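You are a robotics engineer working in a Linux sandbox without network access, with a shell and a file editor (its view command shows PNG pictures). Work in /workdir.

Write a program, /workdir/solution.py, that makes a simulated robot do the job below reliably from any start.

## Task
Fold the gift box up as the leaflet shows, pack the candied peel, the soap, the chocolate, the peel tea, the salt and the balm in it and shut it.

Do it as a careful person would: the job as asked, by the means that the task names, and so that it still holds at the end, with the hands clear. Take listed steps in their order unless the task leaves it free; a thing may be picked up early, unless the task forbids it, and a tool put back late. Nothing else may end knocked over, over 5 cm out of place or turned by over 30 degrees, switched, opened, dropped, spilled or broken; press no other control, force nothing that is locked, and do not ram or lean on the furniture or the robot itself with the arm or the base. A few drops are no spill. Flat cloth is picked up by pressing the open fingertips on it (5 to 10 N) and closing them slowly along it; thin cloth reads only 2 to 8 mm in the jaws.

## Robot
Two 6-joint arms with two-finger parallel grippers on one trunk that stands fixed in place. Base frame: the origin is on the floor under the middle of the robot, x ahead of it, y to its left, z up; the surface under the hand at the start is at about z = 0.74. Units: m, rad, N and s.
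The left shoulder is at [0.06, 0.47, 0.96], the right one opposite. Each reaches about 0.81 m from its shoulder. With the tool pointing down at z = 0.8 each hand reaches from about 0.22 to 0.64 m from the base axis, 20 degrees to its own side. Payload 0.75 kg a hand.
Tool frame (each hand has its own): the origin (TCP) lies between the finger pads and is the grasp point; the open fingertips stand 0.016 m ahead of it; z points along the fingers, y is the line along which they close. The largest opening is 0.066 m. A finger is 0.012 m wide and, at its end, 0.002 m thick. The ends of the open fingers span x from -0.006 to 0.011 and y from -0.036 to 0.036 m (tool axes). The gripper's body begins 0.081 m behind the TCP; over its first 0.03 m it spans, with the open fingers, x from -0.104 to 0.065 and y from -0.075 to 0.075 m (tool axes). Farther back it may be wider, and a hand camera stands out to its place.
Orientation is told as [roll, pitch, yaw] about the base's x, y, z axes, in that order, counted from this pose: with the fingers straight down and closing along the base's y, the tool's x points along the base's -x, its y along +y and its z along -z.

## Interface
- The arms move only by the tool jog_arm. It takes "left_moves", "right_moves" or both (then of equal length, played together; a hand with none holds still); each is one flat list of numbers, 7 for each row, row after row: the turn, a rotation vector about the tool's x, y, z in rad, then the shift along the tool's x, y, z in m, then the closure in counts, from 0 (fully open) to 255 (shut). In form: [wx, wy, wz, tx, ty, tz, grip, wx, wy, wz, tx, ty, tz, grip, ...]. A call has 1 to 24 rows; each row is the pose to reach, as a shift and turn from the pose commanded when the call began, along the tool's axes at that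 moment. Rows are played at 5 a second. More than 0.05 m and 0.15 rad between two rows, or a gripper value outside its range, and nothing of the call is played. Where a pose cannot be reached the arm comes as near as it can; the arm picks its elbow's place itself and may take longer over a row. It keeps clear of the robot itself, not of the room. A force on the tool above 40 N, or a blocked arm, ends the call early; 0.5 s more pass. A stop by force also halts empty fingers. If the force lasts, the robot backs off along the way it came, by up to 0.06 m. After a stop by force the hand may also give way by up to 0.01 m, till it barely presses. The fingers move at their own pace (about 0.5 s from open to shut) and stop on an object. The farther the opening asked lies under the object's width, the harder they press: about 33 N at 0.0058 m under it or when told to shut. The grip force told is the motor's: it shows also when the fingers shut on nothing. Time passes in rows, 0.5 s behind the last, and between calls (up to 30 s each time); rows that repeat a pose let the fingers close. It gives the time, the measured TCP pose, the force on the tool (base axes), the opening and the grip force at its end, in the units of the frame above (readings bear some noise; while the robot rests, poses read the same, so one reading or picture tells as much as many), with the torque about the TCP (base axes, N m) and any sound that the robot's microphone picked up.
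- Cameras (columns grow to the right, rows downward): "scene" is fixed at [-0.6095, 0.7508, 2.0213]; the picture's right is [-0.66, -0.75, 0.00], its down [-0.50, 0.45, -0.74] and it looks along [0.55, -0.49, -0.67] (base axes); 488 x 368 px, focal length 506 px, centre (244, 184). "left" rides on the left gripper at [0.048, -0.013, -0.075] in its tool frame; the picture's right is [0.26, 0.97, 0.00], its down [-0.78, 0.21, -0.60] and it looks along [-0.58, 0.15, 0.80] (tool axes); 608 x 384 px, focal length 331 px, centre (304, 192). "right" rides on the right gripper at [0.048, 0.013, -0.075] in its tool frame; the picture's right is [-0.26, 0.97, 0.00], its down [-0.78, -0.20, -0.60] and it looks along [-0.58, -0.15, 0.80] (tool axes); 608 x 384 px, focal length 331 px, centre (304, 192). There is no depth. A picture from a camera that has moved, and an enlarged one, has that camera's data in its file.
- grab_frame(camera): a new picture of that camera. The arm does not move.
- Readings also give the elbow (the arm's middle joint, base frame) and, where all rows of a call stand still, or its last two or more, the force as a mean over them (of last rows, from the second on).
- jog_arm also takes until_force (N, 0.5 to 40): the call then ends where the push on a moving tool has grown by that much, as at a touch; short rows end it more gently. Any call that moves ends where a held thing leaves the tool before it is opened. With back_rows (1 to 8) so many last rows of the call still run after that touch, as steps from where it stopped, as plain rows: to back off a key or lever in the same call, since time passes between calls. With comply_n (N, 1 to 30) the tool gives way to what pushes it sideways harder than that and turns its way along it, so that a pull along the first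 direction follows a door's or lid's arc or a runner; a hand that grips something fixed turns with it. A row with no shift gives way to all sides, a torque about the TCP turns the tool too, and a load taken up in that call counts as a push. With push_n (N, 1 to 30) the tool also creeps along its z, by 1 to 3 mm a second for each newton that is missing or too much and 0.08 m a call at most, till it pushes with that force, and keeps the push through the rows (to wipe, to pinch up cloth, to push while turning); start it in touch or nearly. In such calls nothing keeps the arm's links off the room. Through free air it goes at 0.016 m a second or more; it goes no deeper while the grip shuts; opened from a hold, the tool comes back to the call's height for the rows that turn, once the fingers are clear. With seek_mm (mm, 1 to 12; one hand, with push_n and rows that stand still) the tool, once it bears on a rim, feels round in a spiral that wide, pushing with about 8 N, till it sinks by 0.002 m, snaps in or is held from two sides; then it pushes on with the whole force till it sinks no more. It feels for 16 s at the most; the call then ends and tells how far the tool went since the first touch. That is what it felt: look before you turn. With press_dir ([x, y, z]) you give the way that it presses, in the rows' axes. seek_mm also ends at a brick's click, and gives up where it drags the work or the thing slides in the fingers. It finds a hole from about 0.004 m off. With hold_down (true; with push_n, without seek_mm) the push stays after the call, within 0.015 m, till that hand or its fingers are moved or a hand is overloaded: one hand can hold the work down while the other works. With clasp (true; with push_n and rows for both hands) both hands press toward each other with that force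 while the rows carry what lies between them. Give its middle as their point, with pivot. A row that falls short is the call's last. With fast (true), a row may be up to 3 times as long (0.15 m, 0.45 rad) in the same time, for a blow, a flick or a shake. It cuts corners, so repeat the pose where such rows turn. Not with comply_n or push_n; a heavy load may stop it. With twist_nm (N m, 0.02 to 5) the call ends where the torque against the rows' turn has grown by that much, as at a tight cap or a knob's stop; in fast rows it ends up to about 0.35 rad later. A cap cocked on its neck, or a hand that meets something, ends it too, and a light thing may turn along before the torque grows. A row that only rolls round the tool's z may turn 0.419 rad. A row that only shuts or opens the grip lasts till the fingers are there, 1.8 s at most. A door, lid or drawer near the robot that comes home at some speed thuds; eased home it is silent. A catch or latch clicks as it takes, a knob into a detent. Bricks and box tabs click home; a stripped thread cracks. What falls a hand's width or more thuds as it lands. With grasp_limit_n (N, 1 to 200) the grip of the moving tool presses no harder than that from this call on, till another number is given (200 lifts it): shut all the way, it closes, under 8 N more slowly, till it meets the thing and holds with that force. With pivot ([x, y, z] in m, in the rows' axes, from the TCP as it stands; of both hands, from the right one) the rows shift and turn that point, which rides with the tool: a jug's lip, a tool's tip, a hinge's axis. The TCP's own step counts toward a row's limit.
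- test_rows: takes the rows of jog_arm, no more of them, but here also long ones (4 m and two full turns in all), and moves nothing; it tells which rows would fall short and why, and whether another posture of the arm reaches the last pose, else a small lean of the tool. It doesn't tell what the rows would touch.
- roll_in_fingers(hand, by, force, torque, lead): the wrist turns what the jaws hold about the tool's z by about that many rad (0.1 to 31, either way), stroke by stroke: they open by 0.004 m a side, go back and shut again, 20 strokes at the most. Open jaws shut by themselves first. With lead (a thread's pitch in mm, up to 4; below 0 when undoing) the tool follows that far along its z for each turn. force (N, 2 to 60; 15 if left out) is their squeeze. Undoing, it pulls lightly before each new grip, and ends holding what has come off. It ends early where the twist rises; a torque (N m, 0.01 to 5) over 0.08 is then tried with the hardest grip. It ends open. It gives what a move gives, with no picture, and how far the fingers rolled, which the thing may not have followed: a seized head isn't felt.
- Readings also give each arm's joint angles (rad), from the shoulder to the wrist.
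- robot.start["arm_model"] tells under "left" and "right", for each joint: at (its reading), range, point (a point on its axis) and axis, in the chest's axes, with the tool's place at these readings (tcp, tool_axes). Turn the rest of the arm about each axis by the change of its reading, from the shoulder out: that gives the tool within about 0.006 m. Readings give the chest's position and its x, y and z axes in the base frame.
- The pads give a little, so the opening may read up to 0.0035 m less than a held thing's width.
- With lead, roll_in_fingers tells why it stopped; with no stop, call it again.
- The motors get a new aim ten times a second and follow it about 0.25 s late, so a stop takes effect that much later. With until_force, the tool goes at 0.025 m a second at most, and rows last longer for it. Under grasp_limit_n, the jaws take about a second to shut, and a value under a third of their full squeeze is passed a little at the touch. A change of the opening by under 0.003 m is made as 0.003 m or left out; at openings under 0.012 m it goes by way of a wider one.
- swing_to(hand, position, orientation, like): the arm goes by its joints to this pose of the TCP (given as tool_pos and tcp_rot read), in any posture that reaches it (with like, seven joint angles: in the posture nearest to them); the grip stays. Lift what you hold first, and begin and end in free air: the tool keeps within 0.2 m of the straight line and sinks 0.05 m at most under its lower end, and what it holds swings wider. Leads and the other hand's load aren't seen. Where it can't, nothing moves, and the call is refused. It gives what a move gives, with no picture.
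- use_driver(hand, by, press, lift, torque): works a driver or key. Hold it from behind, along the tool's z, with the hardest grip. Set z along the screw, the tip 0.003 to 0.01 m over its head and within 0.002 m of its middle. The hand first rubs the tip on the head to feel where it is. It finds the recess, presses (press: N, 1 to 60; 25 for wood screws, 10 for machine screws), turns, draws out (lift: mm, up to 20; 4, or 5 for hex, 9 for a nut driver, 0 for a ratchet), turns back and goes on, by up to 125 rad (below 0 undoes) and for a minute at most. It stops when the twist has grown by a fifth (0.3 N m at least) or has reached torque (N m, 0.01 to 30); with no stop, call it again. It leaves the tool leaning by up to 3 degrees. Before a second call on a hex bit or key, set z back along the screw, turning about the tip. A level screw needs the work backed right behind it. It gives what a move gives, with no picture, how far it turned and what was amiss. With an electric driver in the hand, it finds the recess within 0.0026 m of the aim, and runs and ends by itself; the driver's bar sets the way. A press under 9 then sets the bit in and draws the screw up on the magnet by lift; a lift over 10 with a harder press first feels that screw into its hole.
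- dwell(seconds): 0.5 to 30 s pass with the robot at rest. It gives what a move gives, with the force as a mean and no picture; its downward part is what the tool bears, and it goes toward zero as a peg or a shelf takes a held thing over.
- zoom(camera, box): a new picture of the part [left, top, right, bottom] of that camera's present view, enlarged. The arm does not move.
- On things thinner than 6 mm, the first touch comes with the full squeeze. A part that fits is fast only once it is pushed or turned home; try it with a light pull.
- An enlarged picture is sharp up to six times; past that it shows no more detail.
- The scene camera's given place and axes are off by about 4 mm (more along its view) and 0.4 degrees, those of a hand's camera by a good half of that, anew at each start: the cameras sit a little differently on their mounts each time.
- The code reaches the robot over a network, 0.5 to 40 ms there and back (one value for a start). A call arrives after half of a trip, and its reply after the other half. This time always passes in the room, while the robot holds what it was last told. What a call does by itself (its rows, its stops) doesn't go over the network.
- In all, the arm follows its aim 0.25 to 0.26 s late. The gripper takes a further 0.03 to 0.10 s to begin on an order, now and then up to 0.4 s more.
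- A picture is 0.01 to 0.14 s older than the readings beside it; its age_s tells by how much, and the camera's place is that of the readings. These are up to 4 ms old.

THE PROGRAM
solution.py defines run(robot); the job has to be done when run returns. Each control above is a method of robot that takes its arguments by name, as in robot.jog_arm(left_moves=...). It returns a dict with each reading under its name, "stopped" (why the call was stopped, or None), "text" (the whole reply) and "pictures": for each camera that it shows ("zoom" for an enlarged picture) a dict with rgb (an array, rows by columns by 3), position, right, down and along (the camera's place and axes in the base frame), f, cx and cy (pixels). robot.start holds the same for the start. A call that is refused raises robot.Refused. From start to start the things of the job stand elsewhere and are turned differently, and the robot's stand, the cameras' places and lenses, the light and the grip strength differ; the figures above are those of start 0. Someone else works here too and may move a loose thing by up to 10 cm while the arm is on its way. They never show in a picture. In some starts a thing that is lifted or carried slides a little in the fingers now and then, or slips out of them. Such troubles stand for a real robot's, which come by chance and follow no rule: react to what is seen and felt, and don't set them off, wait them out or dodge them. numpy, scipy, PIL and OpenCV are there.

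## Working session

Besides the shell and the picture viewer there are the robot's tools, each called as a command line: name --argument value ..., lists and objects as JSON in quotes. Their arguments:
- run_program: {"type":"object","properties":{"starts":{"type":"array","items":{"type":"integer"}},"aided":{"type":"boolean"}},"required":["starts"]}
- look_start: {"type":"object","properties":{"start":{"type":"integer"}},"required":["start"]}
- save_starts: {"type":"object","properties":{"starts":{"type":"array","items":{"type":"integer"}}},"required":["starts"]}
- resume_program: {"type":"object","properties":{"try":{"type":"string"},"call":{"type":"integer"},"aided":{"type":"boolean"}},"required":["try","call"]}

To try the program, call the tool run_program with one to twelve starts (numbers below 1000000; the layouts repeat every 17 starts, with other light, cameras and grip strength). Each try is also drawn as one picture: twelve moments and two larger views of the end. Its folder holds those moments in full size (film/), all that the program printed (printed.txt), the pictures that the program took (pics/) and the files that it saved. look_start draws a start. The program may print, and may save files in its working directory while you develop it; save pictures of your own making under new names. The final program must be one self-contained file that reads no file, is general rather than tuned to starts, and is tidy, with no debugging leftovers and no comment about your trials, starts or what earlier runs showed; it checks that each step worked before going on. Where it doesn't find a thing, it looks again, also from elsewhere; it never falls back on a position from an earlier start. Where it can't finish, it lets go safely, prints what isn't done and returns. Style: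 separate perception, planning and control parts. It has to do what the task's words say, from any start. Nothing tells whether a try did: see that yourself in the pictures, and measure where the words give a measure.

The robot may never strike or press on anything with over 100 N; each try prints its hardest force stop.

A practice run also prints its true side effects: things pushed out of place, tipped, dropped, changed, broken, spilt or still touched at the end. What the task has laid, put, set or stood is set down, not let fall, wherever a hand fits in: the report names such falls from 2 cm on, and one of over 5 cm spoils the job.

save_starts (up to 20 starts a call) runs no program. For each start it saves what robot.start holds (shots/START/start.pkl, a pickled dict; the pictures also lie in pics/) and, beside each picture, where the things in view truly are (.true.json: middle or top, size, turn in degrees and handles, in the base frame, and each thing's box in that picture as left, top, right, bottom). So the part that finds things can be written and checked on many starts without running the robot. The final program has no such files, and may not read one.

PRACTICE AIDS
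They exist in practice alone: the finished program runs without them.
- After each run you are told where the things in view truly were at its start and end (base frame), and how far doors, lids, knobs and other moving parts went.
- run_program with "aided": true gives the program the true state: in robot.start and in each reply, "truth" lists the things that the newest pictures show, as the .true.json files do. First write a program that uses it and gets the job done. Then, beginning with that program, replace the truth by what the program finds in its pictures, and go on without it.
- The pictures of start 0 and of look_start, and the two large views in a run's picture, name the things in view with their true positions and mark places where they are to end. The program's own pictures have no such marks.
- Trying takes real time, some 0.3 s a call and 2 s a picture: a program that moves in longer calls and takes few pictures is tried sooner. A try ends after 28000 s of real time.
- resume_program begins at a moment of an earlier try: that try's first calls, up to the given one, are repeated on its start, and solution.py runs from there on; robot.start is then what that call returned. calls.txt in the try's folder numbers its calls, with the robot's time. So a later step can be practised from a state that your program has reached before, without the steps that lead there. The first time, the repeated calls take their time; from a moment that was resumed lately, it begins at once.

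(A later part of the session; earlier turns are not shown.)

run_program --starts '[11,20]'

```text
start 11: the program ran to its end; ended at 189 s after 130 calls; force stops 0; side effects: none; picture: runs/020_start11/film.png
truly, at the start (base frame, m): gift box middle [0.399, 0.06, 0.741], turned 14.0 degrees; candied peel middle [0.353, -0.23, 0.749], turned -71.0 degrees; gift box inside top [0.398, 0.061, 0.743], turned 14.0 degrees; soap middle [0.479, -0.242, 0.749], turned -123.0 degrees; chocolate middle [0.572, -0.156, 0.748], turned -77.0 degrees; peel tea middle [0.299, -0.372, 0.749], turned -97.0 degrees; salt middle [0.419, -0.365, 0.749], turned -114.0 degrees; balm middle [0.607, -0.331, 0.748], turned -76.0 degrees; gift box left side middle [0.278, 0.029, 0.741], turned to 0.0 degrees (shut 90.0, open 0.0); gift box left front ear middle [0.305, -0.075, 0.741], turned to -0.0 degrees (shut 90.0, open 0.0); gift box left back ear middle [0.252, 0.133, 0.741], turned to 0.0 degrees (shut 90.0, open 0.0); gift box front wall middle [0.426, -0.046, 0.741], turned to -0.0 degrees (shut 90.0, open 0.0); gift box wall top middle [0.433, -0.076, 0.741], turned to -0.0 degrees (shut 90.0, open 0.0); gift box back wall middle [0.372, 0.166, 0.741], turned to -0.0 degrees (shut 90.0, open 0.0); gift box inner wall middle [0.441, -0.106, 0.741], turned to -0.0 degrees (shut 90.0, open 0.0); gift box left lid wing middle [0.236, 0.242, 0.741], turned to 0.0 degrees (shut 90.0, open 0.0)
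truly, at the end (base frame, m): gift box middle [0.399, 0.06, 0.741], turned 14.0 degrees; candied peel middle [0.353, -0.23, 0.749], turned -71.0 degrees; gift box inside top [0.398, 0.061, 0.743], turned 14.0 degrees; soap middle [0.479, -0.242, 0.749], turned -123.0 degrees; chocolate middle [0.572, -0.156, 0.748], turned -77.0 degrees; peel tea middle [0.299, -0.372, 0.749], turned -97.0 degrees; salt middle [0.419, -0.365, 0.749], turned -114.0 degrees; balm middle [0.607, -0.331, 0.748], turned -76.0 degrees; gift box front wall middle [0.426, -0.046, 0.741], turned to -0.0 degrees (shut 90.0, open 0.0); gift box left front ear middle [0.305, -0.075, 0.741], turned to -0.0 degrees (shut 90.0, open 0.0); gift box wall top middle [0.433, -0.076, 0.741], turned to -0.0 degrees (shut 90.0, open 0.0); gift box inner wall middle [0.441, -0.106, 0.741], turned to -0.0 degrees (shut 90.0, open 0.0); gift box left side middle [0.278, 0.029, 0.741], turned to 0.0 degrees (shut 90.0, open 0.0); gift box right front ear middle [0.545, -0.014, 0.741], turned to -0.0 degrees (shut 90.0, open 0.0); gift box lid flap middle [0.322, 0.363, 0.741], turned to 0.0 degrees (shut 90.0, open 0.0); gift box right side middle [0.519, 0.09, 0.741], turned to 0.0 degrees (shut 90.0, open 0.0)
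truly, parts that move: gift box left side turns from 90 (shut) to 0 (open) degrees: 0 at the start, 0 to 0 on the way, 0 at the end; gift box left front ear turns from 90 (shut) to 0 (open) degrees: -0 at the start, -0 to -0 on the way, -0 at the end; gift box left back ear turns from 90 (shut) to 0 (open) degrees: 0 at the start, 0 to 0 on the way, 0 at the end; gift box front wall turns from 90 (shut) to 0 (open) degrees: -0 at the start, -0 to -0 on the way, -0 at the end; gift box wall top turns from 90 (shut) to 0 (open) degrees: -0 at the start, -0 to -0 on the way, -0 at the end; gift box back wall turns from 90 (shut) to 0 (open) degrees: -0 at the start, -0 to -0 on the way, -0 at the end; gift box inner wall turns from 90 (shut) to 0 (open) degrees: -0 at the start, -0 to -0 on the way, -0 at the end; gift box left lid wing turns from 90 (shut) to 0 (open) degrees: 0 at the start, 0 to 0 on the way, 0 at the end

start 20: the program ran to its end; ended at 187 s after 130 calls; force stops 0; side effects: none; picture: runs/020_start20/film.png
truly, at the start (base frame, m): gift box middle [0.419, 0.076, 0.741], turned -19.0 degrees; candied peel middle [0.336, -0.234, 0.749], turned -115.0 degrees; gift box inside top [0.42, 0.078, 0.743], turned -19.0 degrees; soap middle [0.477, -0.219, 0.749], turned -124.0 degrees; chocolate middle [0.555, -0.181, 0.748], turned -68.0 degrees; salt middle [0.475, -0.369, 0.749], turned -107.0 degrees; balm middle [0.556, -0.395, 0.748], turned -84.0 degrees; gift box left front ear middle [0.267, 0.015, 0.741], turned to -0.0 degrees (shut 90.0, open 0.0); gift box front wall middle [0.384, -0.027, 0.741], turned to -0.0 degrees (shut 90.0, open 0.0); gift box wall top middle [0.374, -0.056, 0.741], turned to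 -0.0 degrees (shut 90.0, open 0.0); gift box inner wall middle [0.364, -0.085, 0.741], turned to -0.0 degrees (shut 90.0, open 0.0); gift box left side middle [0.302, 0.117, 0.741], turned to 0.0 degrees (shut 90.0, open 0.0); gift box right front ear middle [0.501, -0.066, 0.741], turned to -0.0 degrees (shut 90.0, open 0.0); gift box left back ear middle [0.337, 0.219, 0.741], turned to 0.0 degrees (shut 90.0, open 0.0); gift box back wall middle [0.455, 0.18, 0.741], turned to -0.0 degrees (shut 90.0, open 0.0); gift box right side middle [0.537, 0.036, 0.741], turned to 0.0 degrees (shut 90.0, open 0.0)
truly, at the end (base frame, m): gift box middle [0.419, 0.076, 0.741], turned -19.0 degrees; candied peel middle [0.336, -0.234, 0.749], turned -115.0 degrees; gift box inside top [0.42, 0.078, 0.743], turned -19.0 degrees; soap middle [0.477, -0.219, 0.749], turned -124.0 degrees; chocolate middle [0.555, -0.181, 0.748], turned -68.0 degrees; peel tea middle [0.368, -0.338, 0.749], turned -103.0 degrees; salt middle [0.475, -0.369, 0.749], turned -107.0 degrees; balm middle [0.556, -0.395, 0.748], turned -84.0 degrees; gift box wall top middle [0.374, -0.056, 0.741], turned to -0.0 degrees (shut 90.0, open 0.0); gift box inner wall middle [0.364, -0.085, 0.741], turned to -0.0 degrees (shut 90.0, open 0.0); gift box front wall middle [0.384, -0.027, 0.741], turned to -0.0 degrees (shut 90.0, open 0.0); gift box left front ear middle [0.267, 0.015, 0.741], turned to -0.0 degrees (shut 90.0, open 0.0); gift box right front ear middle [0.501, -0.066, 0.741], turned to -0.0 degrees (shut 90.0, open 0.0); gift box left side middle [0.302, 0.117, 0.741], turned to 0.0 degrees (shut 90.0, open 0.0); gift box right side middle [0.537, 0.036, 0.741], turned to 0.0 degrees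 (shut 90.0, open 0.0); gift box left lid wing middle [0.383, 0.318, 0.741], turned to 0.0 degrees (shut 90.0, open 0.0)
truly, parts that move: gift box left front ear turns from 90 (shut) to 0 (open) degrees: -0 at the start, -0 to -0 on the way, -0 at the end; gift box front wall turns from 90 (shut) to 0 (open) degrees: -0 at the start, -0 to -0 on the way, -0 at the end; gift box wall top turns from 90 (shut) to 0 (open) degrees: -0 at the start, -0 to -0 on the way, -0 at the end; gift box inner wall turns from 90 (shut) to 0 (open) degrees: -0 at the start, -0 to -0 on the way, -0 at the end; gift box left side turns from 90 (shut) to 0 (open) degrees: 0 at the start, 0 to 0 on the way, 0 at the end; gift box right front ear turns from 90 (shut) to 0 (open) degrees: -0 at the start, -0 to -0 on the way, -0 at the end; gift box left back ear turns from 90 (shut) to 0 (open) degrees: 0 at the start, 0 to 0 on the way, 0 at the end; gift box back wall turns from 90 (shut) to 0 (open) degrees: -0 at the start, -0 to -0 on the way, -0 at the end
```

```bash
cd /workdir && python3 dev/an_sag.py
```

```text
11 left now rms [2.2 4.6 4.6 3.7 4.5 3.6] mean [ 0.2  0.7  0.9 -1.1  0.1  0.1]
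  after wait [0.  1.5 1.  0.  1.1 0.6]
   j 0   1,h: [ 0.2 -3.8] rms 2.2  g,h: [ 0.  -3.7] rms 2.2  1,g,h,|g|h: [ 0.2  0.  -3.8  0. ] rms 2.2 [1.7 1.8 2.9]
   j 1   1,h: [ 18.5 -12.8] rms 4.4  g,h: [ 22.9 -12.9] rms 3.8  1,g,h,|g|h: [  2.2  20.4  -0.5 -15.5] rms 2.8 [2.8 2.7 2.4]
   j 2   1,h: [  9.2 -10. ] rms 4.6  g,h: [25.  -9.9] rms 4.5  1,g,h,|g|h: [ -5.7  40.1  -4.2 -15.2] rms 4.4 [4.1 4.5 4.2]
   j 3   1,h: [-1.  -3.1] rms 3.3  g,h: [130.2  -2.1] rms 2.8  1,g,h,|g|h: [ -0.3 106.6  -1.  -96. ] rms 2.7 [2.4 3.2 2.4]
   j 4   1,h: [ 0.7 -2.5] rms 4.3  g,h: [114.8  -2.8] rms 3.7  1,g,h,|g|h: [  1.6 141.2  -1.1 -71.5] rms 3.5 [3.9 3.3 3.2]
   j 5   1,h: [ 0.1 -6.3] rms 3.5  g,h: [-0.  -6.3] rms 3.5  1,g,h,|g|h: [ 0.1  0.  -6.3  0. ] rms 3.5 [3.3 4.1 3.2]
11 right now rms [3.1 4.1 5.8 2.9 4.3 3.8] mean [-0.3  0.5  3.7  0.4 -1.3 -2.2]
  after wait [0.  0.6 1.1 0.8 0.6 0.6]
   j 0   1,h: [-0.3 -3.4] rms 3.0  g,h: [ 0.  -3.4] rms 3.0  1,g,h,|g|h: [-0.3  0.  -3.4  0. ] rms 3.0 [3.3 3.1 2.6]
   j 1   1,h: [ 18.2 -12.5] rms 4.0  g,h: [ 21.5 -13. ] rms 3.1  1,g,h,|g|h: [ 2.4 18.8 -9.1 -4.6] rms 3.0 [3.1 3.3 2.2]
   j 2   1,h: [11.1 -7.2] rms 4.9  g,h: [29.1 -7. ] rms 4.9  1,g,h,|g|h: [  2.1  23.8 -11.1  10.7] rms 4.8 [6.2 4.7 3.2]
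   j 3   1,h: [ 0.4 -3.9] rms 2.7  g,h: [70.8 -3.4] rms 2.7  1,g,h,|g|h: [  0.4  61.5  -3.3 -19.5] rms 2.7 [3.2 2.5 1.9]
   j 4   1,h: [-1.  -3.1] rms 4.3  g,h: [83.8 -2.5] rms 4.1  1,g,h,|g|h: [-0.6 79.4 -3.6 50.3] rms 4.0 [4.6 4.3 2.9]
   j 5   1,h: [-2.2 -5.7] rms 3.8  g,h: [-0.  -5.5] rms 3.8  1,g,h,|g|h: [-2.2  0.  -5.7 -0. ] rms 3.8 [4.1 3.6 3.6]
20 left now rms [2.6 4.6 4.8 3.6 4.3 4.3] mean [ 1.   0.8  2.1 -0.4 -0.9  0.9]
  after wait [0.6 1.1 1.8 0.6 0.9 1.4]
   j 0   1,h: [ 1.  -3.8] rms 2.5  g,h: [ 0.  -3.7] rms 2.5  1,g,h,|g|h: [ 1.   0.  -3.8  0. ] rms 2.5 [1.9 2.4 2.7]
   j 1   1,h: [ 18.6 -13. ] rms 4.3  g,h: [ 23.1 -13. ] rms 3.5  1,g,h,|g|h: [  1.8  21.   -3.4 -12.1] rms 2.8 [3.1 3.  1.8]
   j 2   1,h: [10.2 -9.7] rms 4.8  g,h: [27.8 -9.6] rms 4.5  1,g,h,|g|h: [-6.3 44.5 -6.7 -7.8] rms 4.5 [3.8 5.8 3. ]
   j 3   1,h: [-0.4 -3.4] rms 3.3  g,h: [112.9  -2.6] rms 2.8  1,g,h,|g|h: [  0.4 110.8  -1.6 -77.3] rms 2.8 [2.4 2.8 2.6]
   j 4   1,h: [-0.4 -2.8] rms 4.2  g,h: [76.7 -2.6] rms 4.0  1,g,h,|g|h: [ 0.1 76.2 -2.9 26.3] rms 3.9 [3.5 4.9 2.9]
   j 5   1,h: [ 0.9 -6.1] rms 4.3  g,h: [-0.  -6.1] rms 4.3  1,g,h,|g|h: [ 0.9  0.  -6.1  0. ] rms 4.3 [3.6 4.3 3.9]
20 right now rms [3.3 5.7 6.4 3.  4.4 3.4] mean [ 0.5  0.2  3.4  0.8 -1.7 -1.8]
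  after wait [0.  0.6 1.5 0.  0.9 0.7]
   j 0   1,h: [ 0.5 -4.3] rms 3.3  g,h: [ 0.  -4.4] rms 3.3  1,g,h,|g|h: [ 0.5  0.  -4.3  0. ] rms 3.3 [3.3 3.3 3.2]
   j 1   1,h: [ 18.3 -14.1] rms 5.1  g,h: [ 21.8 -14.6] rms 3.8  1,g,h,|g|h: [ -4.2  27.   -4.7 -11.8] rms 3.3 [3.6 3.3 3. ]
   j 2   1,h: [11.5 -9.2] rms 6.3  g,h: [30.2 -9. ] rms 6.1  1,g,h,|g|h: [  1.7  26.3 -19.3  26.8] rms 6.1 [7.8 4.4 5.1]
   j 3   1,h: [ 0.8 -3.7] rms 2.8  g,h: [120.6  -2.8] rms 2.5  1,g,h,|g|h: [  0.8  74.   -2.4 -88. ] rms 2.5 [2.7 2.3 2.5]
   j 4   1,h: [-1.3 -3. ] rms 4.3  g,h: [67.8 -2.3] rms 4.2  1,g,h,|g|h: [ -1.   54.2  -2.3 -27.4] rms 4.2 [5.  3.9 3.3]
   j 5   1,h: [-1.8 -6.2] rms 3.4  g,h: [-0. -6.] rms 3.4  1,g,h,|g|h: [-1.8  0.  -6.2 -0. ] rms 3.4 [3.4 3.3 3.3]
```

```bash
cd /workdir && ls && wc -l src/*.py dev/*.py && cat src/a_geometry.py
```

```text
dev
m.png
m_scene.png
pics
runs
shots
solution.py
src
start0
  297 src/a_geometry.py
  307 src/b_perception.py
  210 src/c_control.py
  181 src/d_planning.py
   17 dev/an3.py
   32 dev/an_cal.py
   25 dev/an_cal2.py
   24 dev/an_sag.py
   41 dev/an_tip.py
   18 dev/an_top.py
   71 dev/box.py
   84 dev/dv.py
   46 dev/fake.py
   77 dev/fit.py
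   37 dev/kin.py
    5 dev/load.py
   15 dev/mont.py
    8 dev/ortho.py
    3 dev/t1.py
   25 dev/t_cal.py
 1523 total
"""Folds the gift box, packs the six gifts in it and shuts it."""

import cv2
import numpy as np
from scipy.optimize import least_squares
from scipy.spatial.transform import Rotation

# ======================================================================
# Geometry
# ======================================================================

UP = np.array([0.0, 0.0, 1.0])
DOWN_POSE = np.diag([-1.0, 1.0, -1.0])
HANDS = ("left", "right")
OTHER = {"left": "right", "right": "left"}
TABLE = 0.74
rad = np.radians


class Failed(Exception):
    """A step that could not be done."""


def vec(*values):
    return np.array(values, float)


def unit(v):
    v = np.asarray(v, float)
    return v / np.linalg.norm(v)


def wrap(angle):
    return (angle + np.pi) % (2 * np.pi) - np.pi


def turn(rotvec):
    return cv2.Rodrigues(np.asarray(rotvec, float))[0]


def turn_of(R):
    return Rotation.from_matrix(R).as_rotvec()


def pose(R=np.eye(3), p=(0, 0, 0)):
    T = np.eye(4)
    T[:3, :3] = R
    T[:3, 3] = p
    return T


def inverse(T):
    return pose(T[:3, :3].T, -T[:3, :3].T @ T[:3, 3])


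def apply(T, points):
    return np.asarray(points, float) @ T[:3, :3].T + T[:3, 3]


def twist(x):
    """Pose from a rotation vector and a shift."""
    return pose(turn(x[:3]), x[3:6])


def twist_of(T):
    return np.r_[turn_of(T[:3, :3]), T[:3, 3]]


def blend(A, B, t):
    R = A[:3, :3] @ turn(t * turn_of(A[:3, :3].T @ B[:3, :3]))
    return pose(R, (1 - t) * A[:3, 3] + t * B[:3, 3])


def on_table(x, y, yaw, height=0.0):
    return pose(turn([0, 0, yaw]), [x, y, TABLE + height])


# ======================================================================
# The robot's shape
# ======================================================================

SHOULDER = {"left": vec(0.06, 0.47, 0.96), "right": vec(0.06, -0.47, 0.96)}
MIRROR = {"left": -1.0, "right": 1.0}
UPPER_ARM, FOREARM, WRIST, CRANK = 0.3059, 0.2999, 0.1997, 0.196
Q_LOW = vec(-3.05, -1.81, 0.04, -3.05, -1.83, -3.05)
Q_HIGH = vec(3.05, 1.22, 3.10, 3.05, 2.19, 3.05)
OPEN = 0.066
TIP = vec(0.004, 0.0, 0.016)
FINGER = np.array([
    (0.0089, 0.0, 0.016), (-0.0007, 0.0, 0.016), (0.0089, 0.0027, 0.016), (-0.0007, 0.0027, 0.016),
    (0.0195, 0.005, -0.035), (0.0195, 0.023, -0.035), (0.031, 0.006, -0.050), (0.031, 0.029, -0.050),
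    (-0.027, 0.007, -0.058), (-0.027, 0.030, -0.058), (0.033, 0.007, -0.060), (0.033, 0.030, -0.060),
    (0.022, 0.009, -0.081), (0.022, 0.028, -0.081), (-0.022, 0.009, -0.081), (-0.022, 0.028, -0.081)])


def finger_hulls(width):
    """Corner points of the two fingers in the tool frame."""
    return [(FINGER + [0, width / 2, 0]) * [1, side, 1] for side in (1, -1)]


def block(low, high):
    return np.array([[x, y, z] for x in (low[0], high[0]) for y in (low[1], high[1]) for z in (low[2], high[2])])


def hand_hulls(width):
    """Convex parts that cover a hand, in the tool frame."""
    return finger_hulls(width) + [block((-0.035, -0.075, -0.13), (0.035, 0.075, -0.081)),
                                  block((-0.104, -0.025, -0.14), (-0.03, 0.025, -0.081)),
                                  block((0.03, -0.035, -0.11), (0.068, 0.035, -0.065)),
                                  block((-0.04, -0.045, -0.23), (0.04, 0.045, -0.11))]


def hand_pose(point, along, closing, local=TIP):
    """The tool pose that points `along`, closes as nearly as can be along `closing`, and has `local` at `point`."""
    z = unit(along)
    y = unit(closing - np.dot(closing, z) * z)
    R = np.column_stack([np.cross(y, z), y, z])
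    return pose(R, point - R @ local)


def leaning(way, degrees):
    """The direction that leans from straight down toward `way`."""
    return unit(way) * np.sin(rad(degrees)) - UP * np.cos(rad(degrees))


def shifted(T, shift):
    return pose(T[:3, :3], T[:3, 3] + shift)


def chain(hand, q):
    """Elbow, wrist and tool pose at the joint angles q."""
    s = MIRROR[hand]
    waist = turn([0, 0, s * q[0]])
    elbow = SHOULDER[hand] + waist @ vec(np.sin(q[1] + CRANK), 0, np.cos(q[1] + CRANK)) * UPPER_ARM
    forearm = waist @ turn([0, q[1] + q[2], 0])
    wrist = elbow + forearm[:, 2] * FOREARM
    R = forearm @ turn([0, 0, s * q[3]]) @ turn([0, q[4], 0]) @ turn([0, 0, s * q[5]])
    return elbow, wrist, pose(R, wrist + WRIST * R[:, 2])


def forward(hand, q):
    return chain(hand, q)[2]


def joint_loads(hand, q, point, force):
    """The torques with which the joints exert that force at that point."""
    s = MIRROR[hand]
    elbow, wrist, tool = chain(hand, q)
    across = turn([0, 0, s * q[0]])[:, 1]
    forearm = unit(wrist - elbow)
    axes = [s * UP, across, across, s * forearm, turn(s * q[3] * forearm) @ across, s * tool[:3, 2]]
    hubs = [SHOULDER[hand], SHOULDER[hand], elbow, wrist, wrist, wrist]
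    return np.array([axis @ np.cross(point - hub, force) for axis, hub in zip(axes, hubs)])


def joints_for(hand, T):
    """Joint angles that give the tool pose T, or None where the arm is too short."""
    w = T[:3, 3] - WRIST * T[:3, 2] - SHOULDER[hand]
    azimuth, out = np.arctan2(w[1], w[0]), np.hypot(w[0], w[1])
    cos_bend = (w @ w - UPPER_ARM ** 2 - FOREARM ** 2) / (2 * UPPER_ARM * FOREARM)
    if abs(cos_bend) >= 1:
        return None
    bend = np.arccos(cos_bend)
    upper = np.arctan2(out, w[2]) - np.arctan2(FOREARM * np.sin(bend), UPPER_ARM + FOREARM * cos_bend)
    M = (turn([0, 0, azimuth]) @ turn([0, upper + bend, 0])).T @ T[:3, :3]
    s = MIRROR[hand]
    return vec(s * azimuth, upper - CRANK, bend + CRANK, s * np.arctan2(M[1, 2], M[0, 2]),
               np.arccos(np.clip(M[2, 2], -1, 1)), s * np.arctan2(M[2, 1], -M[2, 0]))


class ArmErrors:
    """How an arm truly stands, against its readings: joint zeros, foot and camera mount."""

    SPREAD = np.r_[0.03, 0.012, 0.012, 0.06, 0.035, 0.06, [0.006] * 2, [0.005] * 3, [0.004] * 3, [0.003] * 3]

    def __init__(self, hand, values=None):
        self.hand = hand
        self.values = np.zeros(len(self.SPREAD)) if values is None else values
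        v = self.values
        self.zeros = v[:6]
        tilt = turn([v[6], v[7], 0])
        self.foot = pose(tilt, SHOULDER[hand] - tilt @ SHOULDER[hand] + v[8:11])
        self.mount_turn = turn(v[11:14])
        self.mount_shift = v[14:17]

    def tool(self, q, read):
        return self.foot @ forward(self.hand, q + self.zeros) @ inverse(forward(self.hand, q)) @ read

    def mount(self, told):
        return pose(self.mount_turn @ told[:3, :3], told[:3, 3] + self.mount_shift)

    def joints(self, T):
        q = joints_for(self.hand, inverse(self.foot) @ T)
        return None if q is None else q - self.zeros


# ======================================================================
# The box's shape: X across, Y from the front wall to the lid, origin in the floor's middle
# ======================================================================

CARD = 0.0026
HALF_X, HALF_Y, WALL = 0.0965, 0.0815, 0.055


def _mirrored(outline):
    return [(-x, y) for x, y in outline[::-1]]


def _flipped(outline):
    return [(x, -y) for x, y in outline[::-1]]


def _both(half):
    return half + _mirrored(half)


_SIDE = [(0.0965, -0.0786), (0.1512, -0.0786), (0.1512, 0.0786), (0.0965, 0.0786)]
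_EAR = [(0.0994, 0.0786), (0.1494, 0.0786), (0.1494, 0.118), (0.1394, 0.1378), (0.0994, 0.1378)]
_WING = [(0.0918, 0.1428), (0.101, 0.1444), (0.1102, 0.1504), (0.1206, 0.1612), (0.1302, 0.1756),
         (0.1388, 0.1944), (0.1388, 0.264), (0.0918, 0.2822)]
_INNER = [(0.0358, -0.1956), (0.0375, -0.1988), (0.068, -0.1988), (0.0698, -0.1956), (0.0907, -0.1956),
          (0.0936, -0.1432)]

# name: (parent, a point of the crease, its axis, outline)
PANELS = {
    "floor": (None, (0, 0), (1, 0), _both([(0.0965, -0.0815), (0.0965, 0.0815)])),
    "right side": ("floor", (0.0965, 0), (0, -1), _SIDE),
    "left side": ("floor", (-0.0965, 0), (0, 1), _mirrored(_SIDE)),
    "right back ear": ("right side", (0.1244, 0.0786), (1, 0), _EAR),
    "left back ear": ("left side", (-0.1244, 0.0786), (1, 0), _mirrored(_EAR)),
    "right front ear": ("right side", (0.1244, -0.0786), (-1, 0), _flipped(_EAR)),
    "left front ear": ("left side", (-0.1244, -0.0786), (-1, 0), _flipped(_mirrored(_EAR))),
    "front wall": ("floor", (0, -0.0815), (-1, 0), _both([(0.0978, -0.1376), (0.0978, -0.0815)])),
    "wall top": ("front wall", (0, -0.1376), (-1, 0), _both([(0.094, -0.1432), (0.094, -0.1376)])),
    "inner wall": ("wall top", (0, -0.1432), (-1, 0), _both(_INNER)),
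    "back wall": ("floor", (0, 0.0815), (1, 0), _both([(0.0963, 0.0815), (0.0963, 0.1368)])),
    "lid": ("back wall", (0, 0.1368), (1, 0), _both([(0.0922, 0.1368), (0.0922, 0.289)])),
    "right lid wing": ("lid", (0.0918, 0.2128), (0, -1), _WING),
    "left lid wing": ("lid", (-0.0918, 0.2128), (0, 1), _mirrored(_WING)),
    "lid flap": ("lid", (0, 0.289), (1, 0), _both([(0.087, 0.289), (0.0752, 0.3352)])),
}
NAMES = list(PANELS)
OUTLINES = {name: np.array([(x, y, 0.0) for x, y in PANELS[name][3]]) for name in NAMES}


class Box:
    """Where the box lies and how far each crease is folded."""

    def __init__(self, place, angles=None):
        self.place = np.array(place, float)
        self.angles = dict.fromkeys(NAMES[1:], 0.0)
        self.angles.update(angles or {})

    @property
    def frame(self):
        return on_table(*self.place, CARD / 2)

    def folded(self, angles):
        return Box(self.place, {**self.angles, **angles})

    def frames(self):
        """For each panel, the pose that takes its points on the flat blank to the room."""
        frames = {"floor": self.frame}
        for name in NAMES[1:]:
            parent, point, axis, _ = PANELS[name]
            R, h = turn(vec(*axis, 0) * self.angles[name]), vec(*point, 0)
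            frames[name] = frames[parent] @ pose(R, h - R @ h)
        return frames

    def point(self, x, y, z=0.0):
        return apply(self.frame, [x, y, z])

    def way(self, x, y, z=0.0):
        return self.frame[:3, :3] @ vec(x, y, z)


class Crease:
    """A crease of the box in the room: `out` runs over its unfolded panel, which folds toward `up`."""

    def __init__(self, box, name, at=0.0):
        parent, point, axis, _ = PANELS[name]
        frame = box.frames()[parent]
        self.hinge = apply(frame, vec(*point, 0) + at * abs(vec(*axis, 0)))
        self.axis, self.up = frame[:3, :3] @ vec(*axis, 0), frame[:3, 2]
        self.out = np.cross(self.up, self.axis)

    def way(self, degrees):
        return self.out * np.cos(rad(degrees)) + self.up * np.sin(rad(degrees))

    def point(self, degrees, radius, outside=CARD / 2):
        """A point on the outer face of the panel, folded by that angle."""
        return self.hinge + radius * self.way(degrees) + outside * self.way(degrees - 90)

    def angle_of(self, point):
        """The fold at which the panel's outer face touches that point."""
        x, y = (point - self.hinge) @ self.out, (point - self.hinge) @ self.up
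        return np.degrees(np.arctan2(y, x) + CARD / 2 / np.hypot(x, y)) % 360
```

```bash
cd /workdir && cat src/c_control.py
```

```text
# ======================================================================
# Control
# ======================================================================

ROW_SHIFT, ROW_TURN, ROWS_A_CALL = 0.045, 0.14, 24
SAG = vec(0, 0.0175, 0.0085, 0, 0, 0)
DRAG = vec(0.004, 0.0115, 0.0105, 0.005, 0.004, 0.006)
REVERSAL = 0.003
Q_EASY_LOW = vec(-2.5, -1.5, 0.7, -2.0, 0.3, -2.9)
Q_EASY_HIGH = vec(2.5, 1.12, 2.9, 2.0, 2.05, 2.9)
STIFFNESS = vec(50, 265, 227, 18, 37, 10)


def read_pose(reply, hand):
    R = Rotation.from_euler("xyz", reply[hand + "_tcp_rot"]).as_matrix() @ DOWN_POSE
    return pose(R, reply[hand + "_tool_pos"])


def counts(width):
    return float(np.clip(255 * (1 - width / OPEN), 0, 255))


class Step:
    """A tool pose with an opening and a force to exert; what is left out stays as it was."""

    def __init__(self, tool=None, width=None, push=None):
        self.tool, self.width = tool, width
        self.push = None if push is None else np.zeros(3) + push

    def then(self, step):
        step = step if isinstance(step, Step) else Step(step)
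        return Step(*(old if new is None else new for old, new in
                      zip((self.tool, self.width, self.push), (step.tool, step.width, step.push))))

    def toward(self, step, t):
        return Step(blend(self.tool, step.tool, t), (1 - t) * self.width + t * step.width,
                    (1 - t) * self.push + t * step.push)


class Arm:
    """One arm: its readings, its errors and what it was last told."""

    def __init__(self, hand, reply):
        self.hand = hand
        self.errors = ArmErrors(hand)
        self.take(reply)
        self.told_mount = inverse(self.read) @ camera_pose(reply["pictures"][hand])
        self.grip = OPEN
        self.restart()

    def take(self, reply):
        self.read = read_pose(reply, self.hand)
        self.q = np.delete(reply[self.hand + "_joint angles"], 2)
        self.width = reply[self.hand + "_grip_width"]
        self.force = np.array(reply[self.hand + "_ft_force"])

    def restart(self):
        """Takes the measured pose as the ordered one, as the robot does after a stop."""
        self.ordered = self.read.copy()
        self.aim = self.q.copy()
        self.heading = np.zeros(6)
        self.trim = np.zeros(6)
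        self.push = np.zeros(3)

    @property
    def tool(self):
        """Where the tool truly is."""
        return self.errors.tool(self.q, self.read)

    @property
    def goal(self):
        """Where the tool was last meant to be."""
        return self.errors.tool(self.aim, forward(self.hand, self.aim))

    def hulls(self):
        """Convex parts that cover the hand and the forearm, in the room."""
        elbow, wrist, _ = chain(self.hand, self.q)
        joint = block([-0.035] * 3, [0.035] * 3)
        return [apply(self.tool, hull) for hull in hand_hulls(self.width)] + [np.vstack([elbow + joint, wrist + joint])]

    def joints(self, T):
        q = self.errors.joints(T)
        if q is None or np.any(q < Q_LOW + DRAG + SAG) or np.any(q > Q_HIGH - DRAG):
            raise Failed(f"the {self.hand} hand cannot reach {np.round(T[:3, 3], 3)}")
        return q

    def at_ease(self, T):
        """Whether the arm takes that pose with room to spare."""
        q = self.errors.joints(T)
        return q is not None and np.all(q > Q_EASY_LOW) and np.all(q < Q_EASY_HIGH)

    def easiest(self, poses):
        """The first of the poses that the arm takes with room to spare."""
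        for T in poses:
            if self.at_ease(T):
                return T
        raise Failed(f"the {self.hand} hand cannot reach its work")

    def order_for(self, q, push):
        """The pose to order so that, in spite of sag and friction, the joints come to q and exert that push."""
        self.heading = np.clip(self.heading + (q - self.aim) / REVERSAL, -1, 1)
        self.aim, self.push = q, push
        give = joint_loads(self.hand, q, apply(forward(self.hand, q), TIP), push) / STIFFNESS
        return forward(self.hand, q - SAG + DRAG * self.heading + give + self.trim)


class Body:
    """Moves the two arms along true poses."""

    def __init__(self, robot):
        self.robot = robot
        self.arms = {hand: Arm(hand, robot.start) for hand in HANDS}
        self.reply = robot.start

    def take(self, reply):
        self.reply = reply
        for arm in self.arms.values():
            arm.take(reply)

    def swing(self, hand, T):
        arm = self.arms[hand]
        q = arm.joints(T)
        arm.heading[:] = 0
        arm.trim[:] = 0
        order = arm.order_for(q, np.zeros(3))
        angles = Rotation.from_matrix(order[:3, :3] @ DOWN_POSE).as_euler("xyz")
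        self.take(self.robot.swing_to(hand=hand, position=order[:3, 3].tolist(), orientation=angles.tolist(),
                                      like=np.insert(q, 2, 0).tolist()))
        arm.ordered = order

    def travel(self, hand, T, width=None):
        """Takes a hand through free air, by a straight way of its joints."""
        arm = self.arms[hand]
        start, end = arm.aim, arm.joints(T)
        width = arm.grip if width is None else width
        trail = [forward(hand, start + t * (end - start)) for t in np.linspace(0, 1, 9)]
        gaps = np.array([twist_of(inverse(A) @ B) for A, B in zip(trail, trail[1:])])
        n = int(8 * max(np.linalg.norm(gaps[:, :3], axis=1).max() / 0.13,
                        np.linalg.norm(gaps[:, 3:], axis=1).max() / 0.04)) + 1
        step = Step(T, width, 0)
        return self.play({hand: [(start + (k + 1) / n * (end - start), step) for k in range(n)]})

    def limit_grip(self, hand, force):
        arm = self.arms[hand]
        self.take(self.robot.jog_arm(**{hand + "_moves": [0.0] * 6 + [counts(arm.grip)]}, grasp_limit_n=force))

    def wait(self, seconds):
        self.take(self.robot.dwell(seconds=seconds))

    def move(self, speed=0.15, **paths):
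        """Takes each hand through its list of steps; two lists are played together."""
        tracks = {}
        for hand, path in paths.items():
            arm = self.arms[hand]
            tracks[hand] = [Step(arm.goal, arm.grip, arm.push)]
            for step in path:
                tracks[hand].append(tracks[hand][-1].then(step))
        legs = max(map(len, tracks.values()))
        for track in tracks.values():
            track += [track[-1]] * (legs - len(track))
        shift = min(speed / 5, 0.03)
        plan = {hand: [] for hand in tracks}
        for k in range(1, legs):
            gaps = [twist_of(inverse(track[k - 1].tool) @ track[k].tool) for track in tracks.values()]
            n = int(max(max(np.linalg.norm(gap[3:]) / shift, np.linalg.norm(gap[:3]) / min(0.11, shift * 12))
                        for gap in gaps)) + 1
            for hand, track in tracks.items():
                steps = [track[k - 1].toward(track[k], (i + 1) / n) for i in range(n)]
                plan[hand] += [(self.arms[hand].joints(step.tool), step) for step in steps]
        return self.play(plan)

    def play(self, plan):
        orders = self._within_limits({hand: [(self.arms[hand].order_for(q, step.push), step.width) for q, step in rows]
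                                      for hand, rows in plan.items()})
        for first in range(0, len(next(iter(orders.values()))), ROWS_A_CALL):
            call = {}
            for hand, rows in orders.items():
                arm, rows = self.arms[hand], rows[first:first + ROWS_A_CALL]
                back = inverse(arm.ordered)
                call[hand + "_moves"] = [float(v) for T, width in rows for v in (*twist_of(back @ T), counts(width))]
                arm.ordered, arm.grip = rows[-1]
            self.take(self.robot.jog_arm(**call))
            if self.reply["stopped"]:
                for hand in orders:
                    self.arms[hand].restart()
                return False
        return True

    def _within_limits(self, orders):
        """Adds rows where the step between two is longer than the robot takes."""
        last = {hand: self.arms[hand].ordered for hand in orders}
        out = {hand: [] for hand in orders}
        for row in zip(*orders.values()):
            steps = [twist_of(inverse(last[hand]) @ T) for hand, (T, _) in zip(orders, row)]
            n = int(max(max(np.linalg.norm(s[:3]) / ROW_TURN, np.linalg.norm(s[3:]) / ROW_SHIFT) for s in steps)) + 1
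            for hand, (T, width) in zip(orders, row):
                out[hand] += [(blend(last[hand], T, (k + 1) / n), width) for k in range(n)]
                last[hand] = T
        return out

    def look(self, hand):
        """A picture from that hand's camera, once the arm has come to rest."""
        arm = self.arms[hand]
        self.take(self.robot.dwell(seconds=0.5))
        picture = self.robot.grab_frame(camera=hand)["pictures"][hand]
        view = View(picture, hand, arm.told_mount, arm.width, arm.errors)
        for hull in self.arms[OTHER[hand]].hulls():
            view.hide(apply(inverse(view.camera), hull), 6)
        return view
```

```bash
cd /workdir && cat src/d_planning.py
```

```text
# ======================================================================
# Planning: the moves of the job
# ======================================================================

CLEAR = 0.12
FOLDING_PLACE = vec(0.42, 0.08, 0.0)


def outward(hand, point):
    """The level direction from that hand's shoulder to a point."""
    return unit((point - SHOULDER[hand]) * [1, 1, 0])


def finger_pose(point, along, closing, side=0, width=0.0):
    """The pose with the end of one pad (side +1 or -1; 0 for both, shut) over a point and down at its height."""
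    T = hand_pose(point, along, closing, TIP + [0, side * width / 2, 0])
    fingers = [hull for s, hull in zip((1, -1), finger_hulls(width)) if s != -side]
    return shifted(T, UP * (point[2] - apply(T, np.vstack(fingers))[:, 2].min()))


class Job:
    def __init__(self, body, box):
        self.body, self.box = body, box

    # ---- getting about ----

    def rise(self, hand, height=CLEAR):
        """Lets go of any push and takes the hand straight up."""
        arm = self.body.arms[hand]
        here = arm.tool if arm.push.any() else arm.goal
        if here[2, 3] < TABLE + height - 0.005:
            self.body.move(**{hand: [Step(here, push=0), shifted(here, UP * (TABLE + height - here[2, 3]))]})

    def go_over(self, hand, T, width, height=CLEAR):
        self.rise(hand, height)
        self.body.travel(hand, shifted(T, UP * max(TABLE + height - T[2, 3], 0)), width)

    def park(self, hand):
        self.go_over(hand, hand_pose(vec(0.33, -0.36 * MIRROR[hand], 0.95), -UP, vec(0, 1, 0)), None)

    def view_of(self, hand, point, distance, way=None, slope=72):
        """Looks at a point along the level direction `way`, from as nearly that slope as the arm allows."""
        arm = self.body.arms[hand]
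        way = outward(hand, point) if way is None else unit(way)
        right = np.cross(UP, way)

        def tool(slope):
            along = leaning(way, 100 - slope)
            place = point - distance * leaning(way, 90 - slope)
            return pose(np.column_stack([right, np.cross(along, right), along]), place) @ inverse(arm.told_mount)

        self.go_over(hand, arm.easiest(tool(s) for s in range(slope, 20, -4)), OPEN)
        return self.body.look(hand)

    def survey(self, hand, x, y, doubt, slack=0.006, distance=0.28, **how):
        view = self.view_of(hand, self.box.point(x, y), distance, **how)
        self.box, agreement = fit_box([view], self.box, doubt, slack)
        return agreement

    # ---- holding and sliding the box ----

    def press(self, hand, x, y, force, lean=35):
        T = finger_pose(self.box.point(x, y, CARD / 2), leaning(vec(0, MIRROR[hand], 0), lean), vec(0, 1, 0))
        self.go_over(hand, T, 0)
        self.body.move(**{hand: [shifted(T, 0.012 * UP)]})
        self.body.move(speed=0.03, **{hand: [T, Step(push=-force / 2 * UP), Step(push=-force * UP)]})

    def drag_to(self, place):
        spots = {"left": (0, 0.2), "right": (0, -0.05)}
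        for hand, spot in spots.items():
            self.press(hand, *spot, 6, 0 if hand == "left" else 35)
        goal, paths = Box(place, self.box.angles), {}
        for hand, spot in spots.items():
            way = goal.point(*spot) - self.box.point(*spot)
            drag = -6 * UP + 2.5 * way / (np.linalg.norm(way) + 0.005)
            paths[hand] = [Step(push=drag)] + [
                shifted(self.body.arms[hand].goal,
                        Box(self.box.place + t * (place - self.box.place)).point(*spot) - self.box.point(*spot))
                for t in (1 / 3, 2 / 3, 1)]
        self.body.move(speed=0.06, **paths)
        self.box = goal
        for hand in HANDS:
            self.rise(hand)

    # ---- folding a panel that lies flat ----

    def lift_edge(self, hand, crease, depth, sway):
        """Pins the card beside a crease with one finger, squeezes the panel's edge with the other and rolls."""
        body = self.body
        width = min(depth + 0.013, OPEN)
        pin = crease.hinge - (width - depth - 0.007) * crease.out + CARD / 2 * crease.up
        side = self.outer_side(hand, crease)

        def rolled(degrees, gap):
            return finger_pose(pin, unit(-crease.way(degrees + 90) + sway), side * crease.way(degrees), -side, gap)

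        gap = width - 0.008
        self.go_over(hand, rolled(-2.4, width), width)
        body.limit_grip(hand, 11)
        body.move(**{hand: [shifted(rolled(-2.4, width), 0.012 * UP)]})
        body.move(speed=0.03, **{hand: [rolled(-2.4, width), Step(push=-8 * UP), Step(push=-16 * UP)]})
        body.move(speed=0.02, **{hand: [Step(rolled(-2.4, gap), gap - 0.008)] + [Step(width=gap - 0.014)] * 3})
        body.move(speed=0.04, **{hand: [Step(rolled(20, gap - 0.001), push=-14 * UP),
                                        Step(rolled(40, gap - 0.003), push=-11 * UP)]})
        body.wait(3.0)
        free = shifted(rolled(36, OPEN), 0.004 * UP + (OPEN - gap) / 2 * crease.way(36))
        body.move(speed=0.04, **{hand: [Step(push=0), Step(free, OPEN)]})

    def outer_side(self, hand, crease):
        """Which finger is the outer one: so that the camera is on the side of the hand's shoulder."""
        camera = np.cross(crease.out, -crease.up)
        return 1 if camera @ outward(hand, crease.hinge) < 0 else -1

    def push_over(self, hand, crease, depth, sway, start, end):
        """Takes a lifted panel round with the outer finger's pad and holds it there while the crease sets."""
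        body, side, radius = self.body, self.outer_side(hand, crease), depth - 0.013

        def at(point):
            return finger_pose(point, unit(-crease.way(85) + sway), side * crease.way(-5), side, OPEN)

        def contact(degrees):
            if degrees > 90:
                return crease.point(degrees, radius)
            edge = crease.point(degrees, depth)
            return edge - UP * min(0.013, edge[2] - TABLE - 0.0035)

        body.move(speed=0.08, **{hand: [at(contact(start) + 0.012 * crease.out + 0.012 * UP),
                                        at(contact(start) + 0.008 * crease.out)]})
        steps = [Step(at(contact(a)), push=2.2 * crease.way(max(a, 90) + 90)) for a in np.linspace(start, end, 12)]
        body.move(speed=0.05, **{hand: steps})
        self.make_good(hand, steps[-1].tool, TIP + [0, side * OPEN / 2, 0])
        body.wait(6.0)
        back = [Step(at(contact(a)), push=0) for a in np.linspace(end - 15, 0.6 * end - 18, 5)]
        body.move(speed=0.08, **{hand: back})

    def make_good(self, hand, T, local=TIP):
        """Moves on by what a point of the hand still lacks of its place in the pose T."""
        arm = self.body.arms[hand]
        for _ in range(3):
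            lack = apply(T, local) - apply(arm.tool, local)
            if np.linalg.norm(lack) < 0.0015:
                break
            self.body.move(speed=0.03, **{hand: [shifted(arm.goal, lack * min(1, 0.008 / np.linalg.norm(lack)))]})

    def fold_flat_panel(self, hand, name, at, depth, sway, end):
        crease = Crease(self.box, name, at)
        self.lift_edge(hand, crease, depth, sway)
        self.note(name + " lifted")
        self.push_over(hand, crease, depth, sway, 14, end)
        self.box = self.box.folded({name: rad(0.6 * end)})
        self.note(name + " pushed")

    def slide(self, hand, shift):
        """Drags the box with the hand that presses on it."""
        arm = self.body.arms[hand]
        down = arm.push
        self.body.move(speed=0.05, **{hand: [Step(push=-7 * UP + 3 * unit(shift)), shifted(arm.goal, shift)]})
        self.body.move(speed=0.05, **{hand: [Step(push=-7 * UP), Step(push=down)]})
        self.box = Box(self.box.place + [*shift[:2], 0], self.box.angles)

    def crease_lid(self):
        self.press("right", 0, 0.0, 16, 45)
        self.survey("left", 0, 0.2, {})
        for name, at, depth in (("left lid wing", 0.022, 0.047), ("right lid wing", 0.022, 0.047), ("lid flap", 0, 0.0462)):
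            self.fold_flat_panel("left", name, at, depth, np.zeros(3), 150)
            self.survey("left", 0, 0.2, {name: 10})
            self.note(name + " seen")

    def fold_sides(self):
        self.press("right", 0, -0.068, 16, 40)
        for name in ("left side", "right side"):
            if name == "right side":
                self.slide("right", vec(0.38 - self.box.place[0], 0, 0))
            self.survey("left", 0, 0.02, {})
            self.fold_flat_panel("left", name, 0.055, 0.0547, self.box.way(0, -0.12), 136)
            self.survey("left", 0, 0.02, {name: 10})
            self.note(name + " seen")

    def note(self, text):
        pass
```

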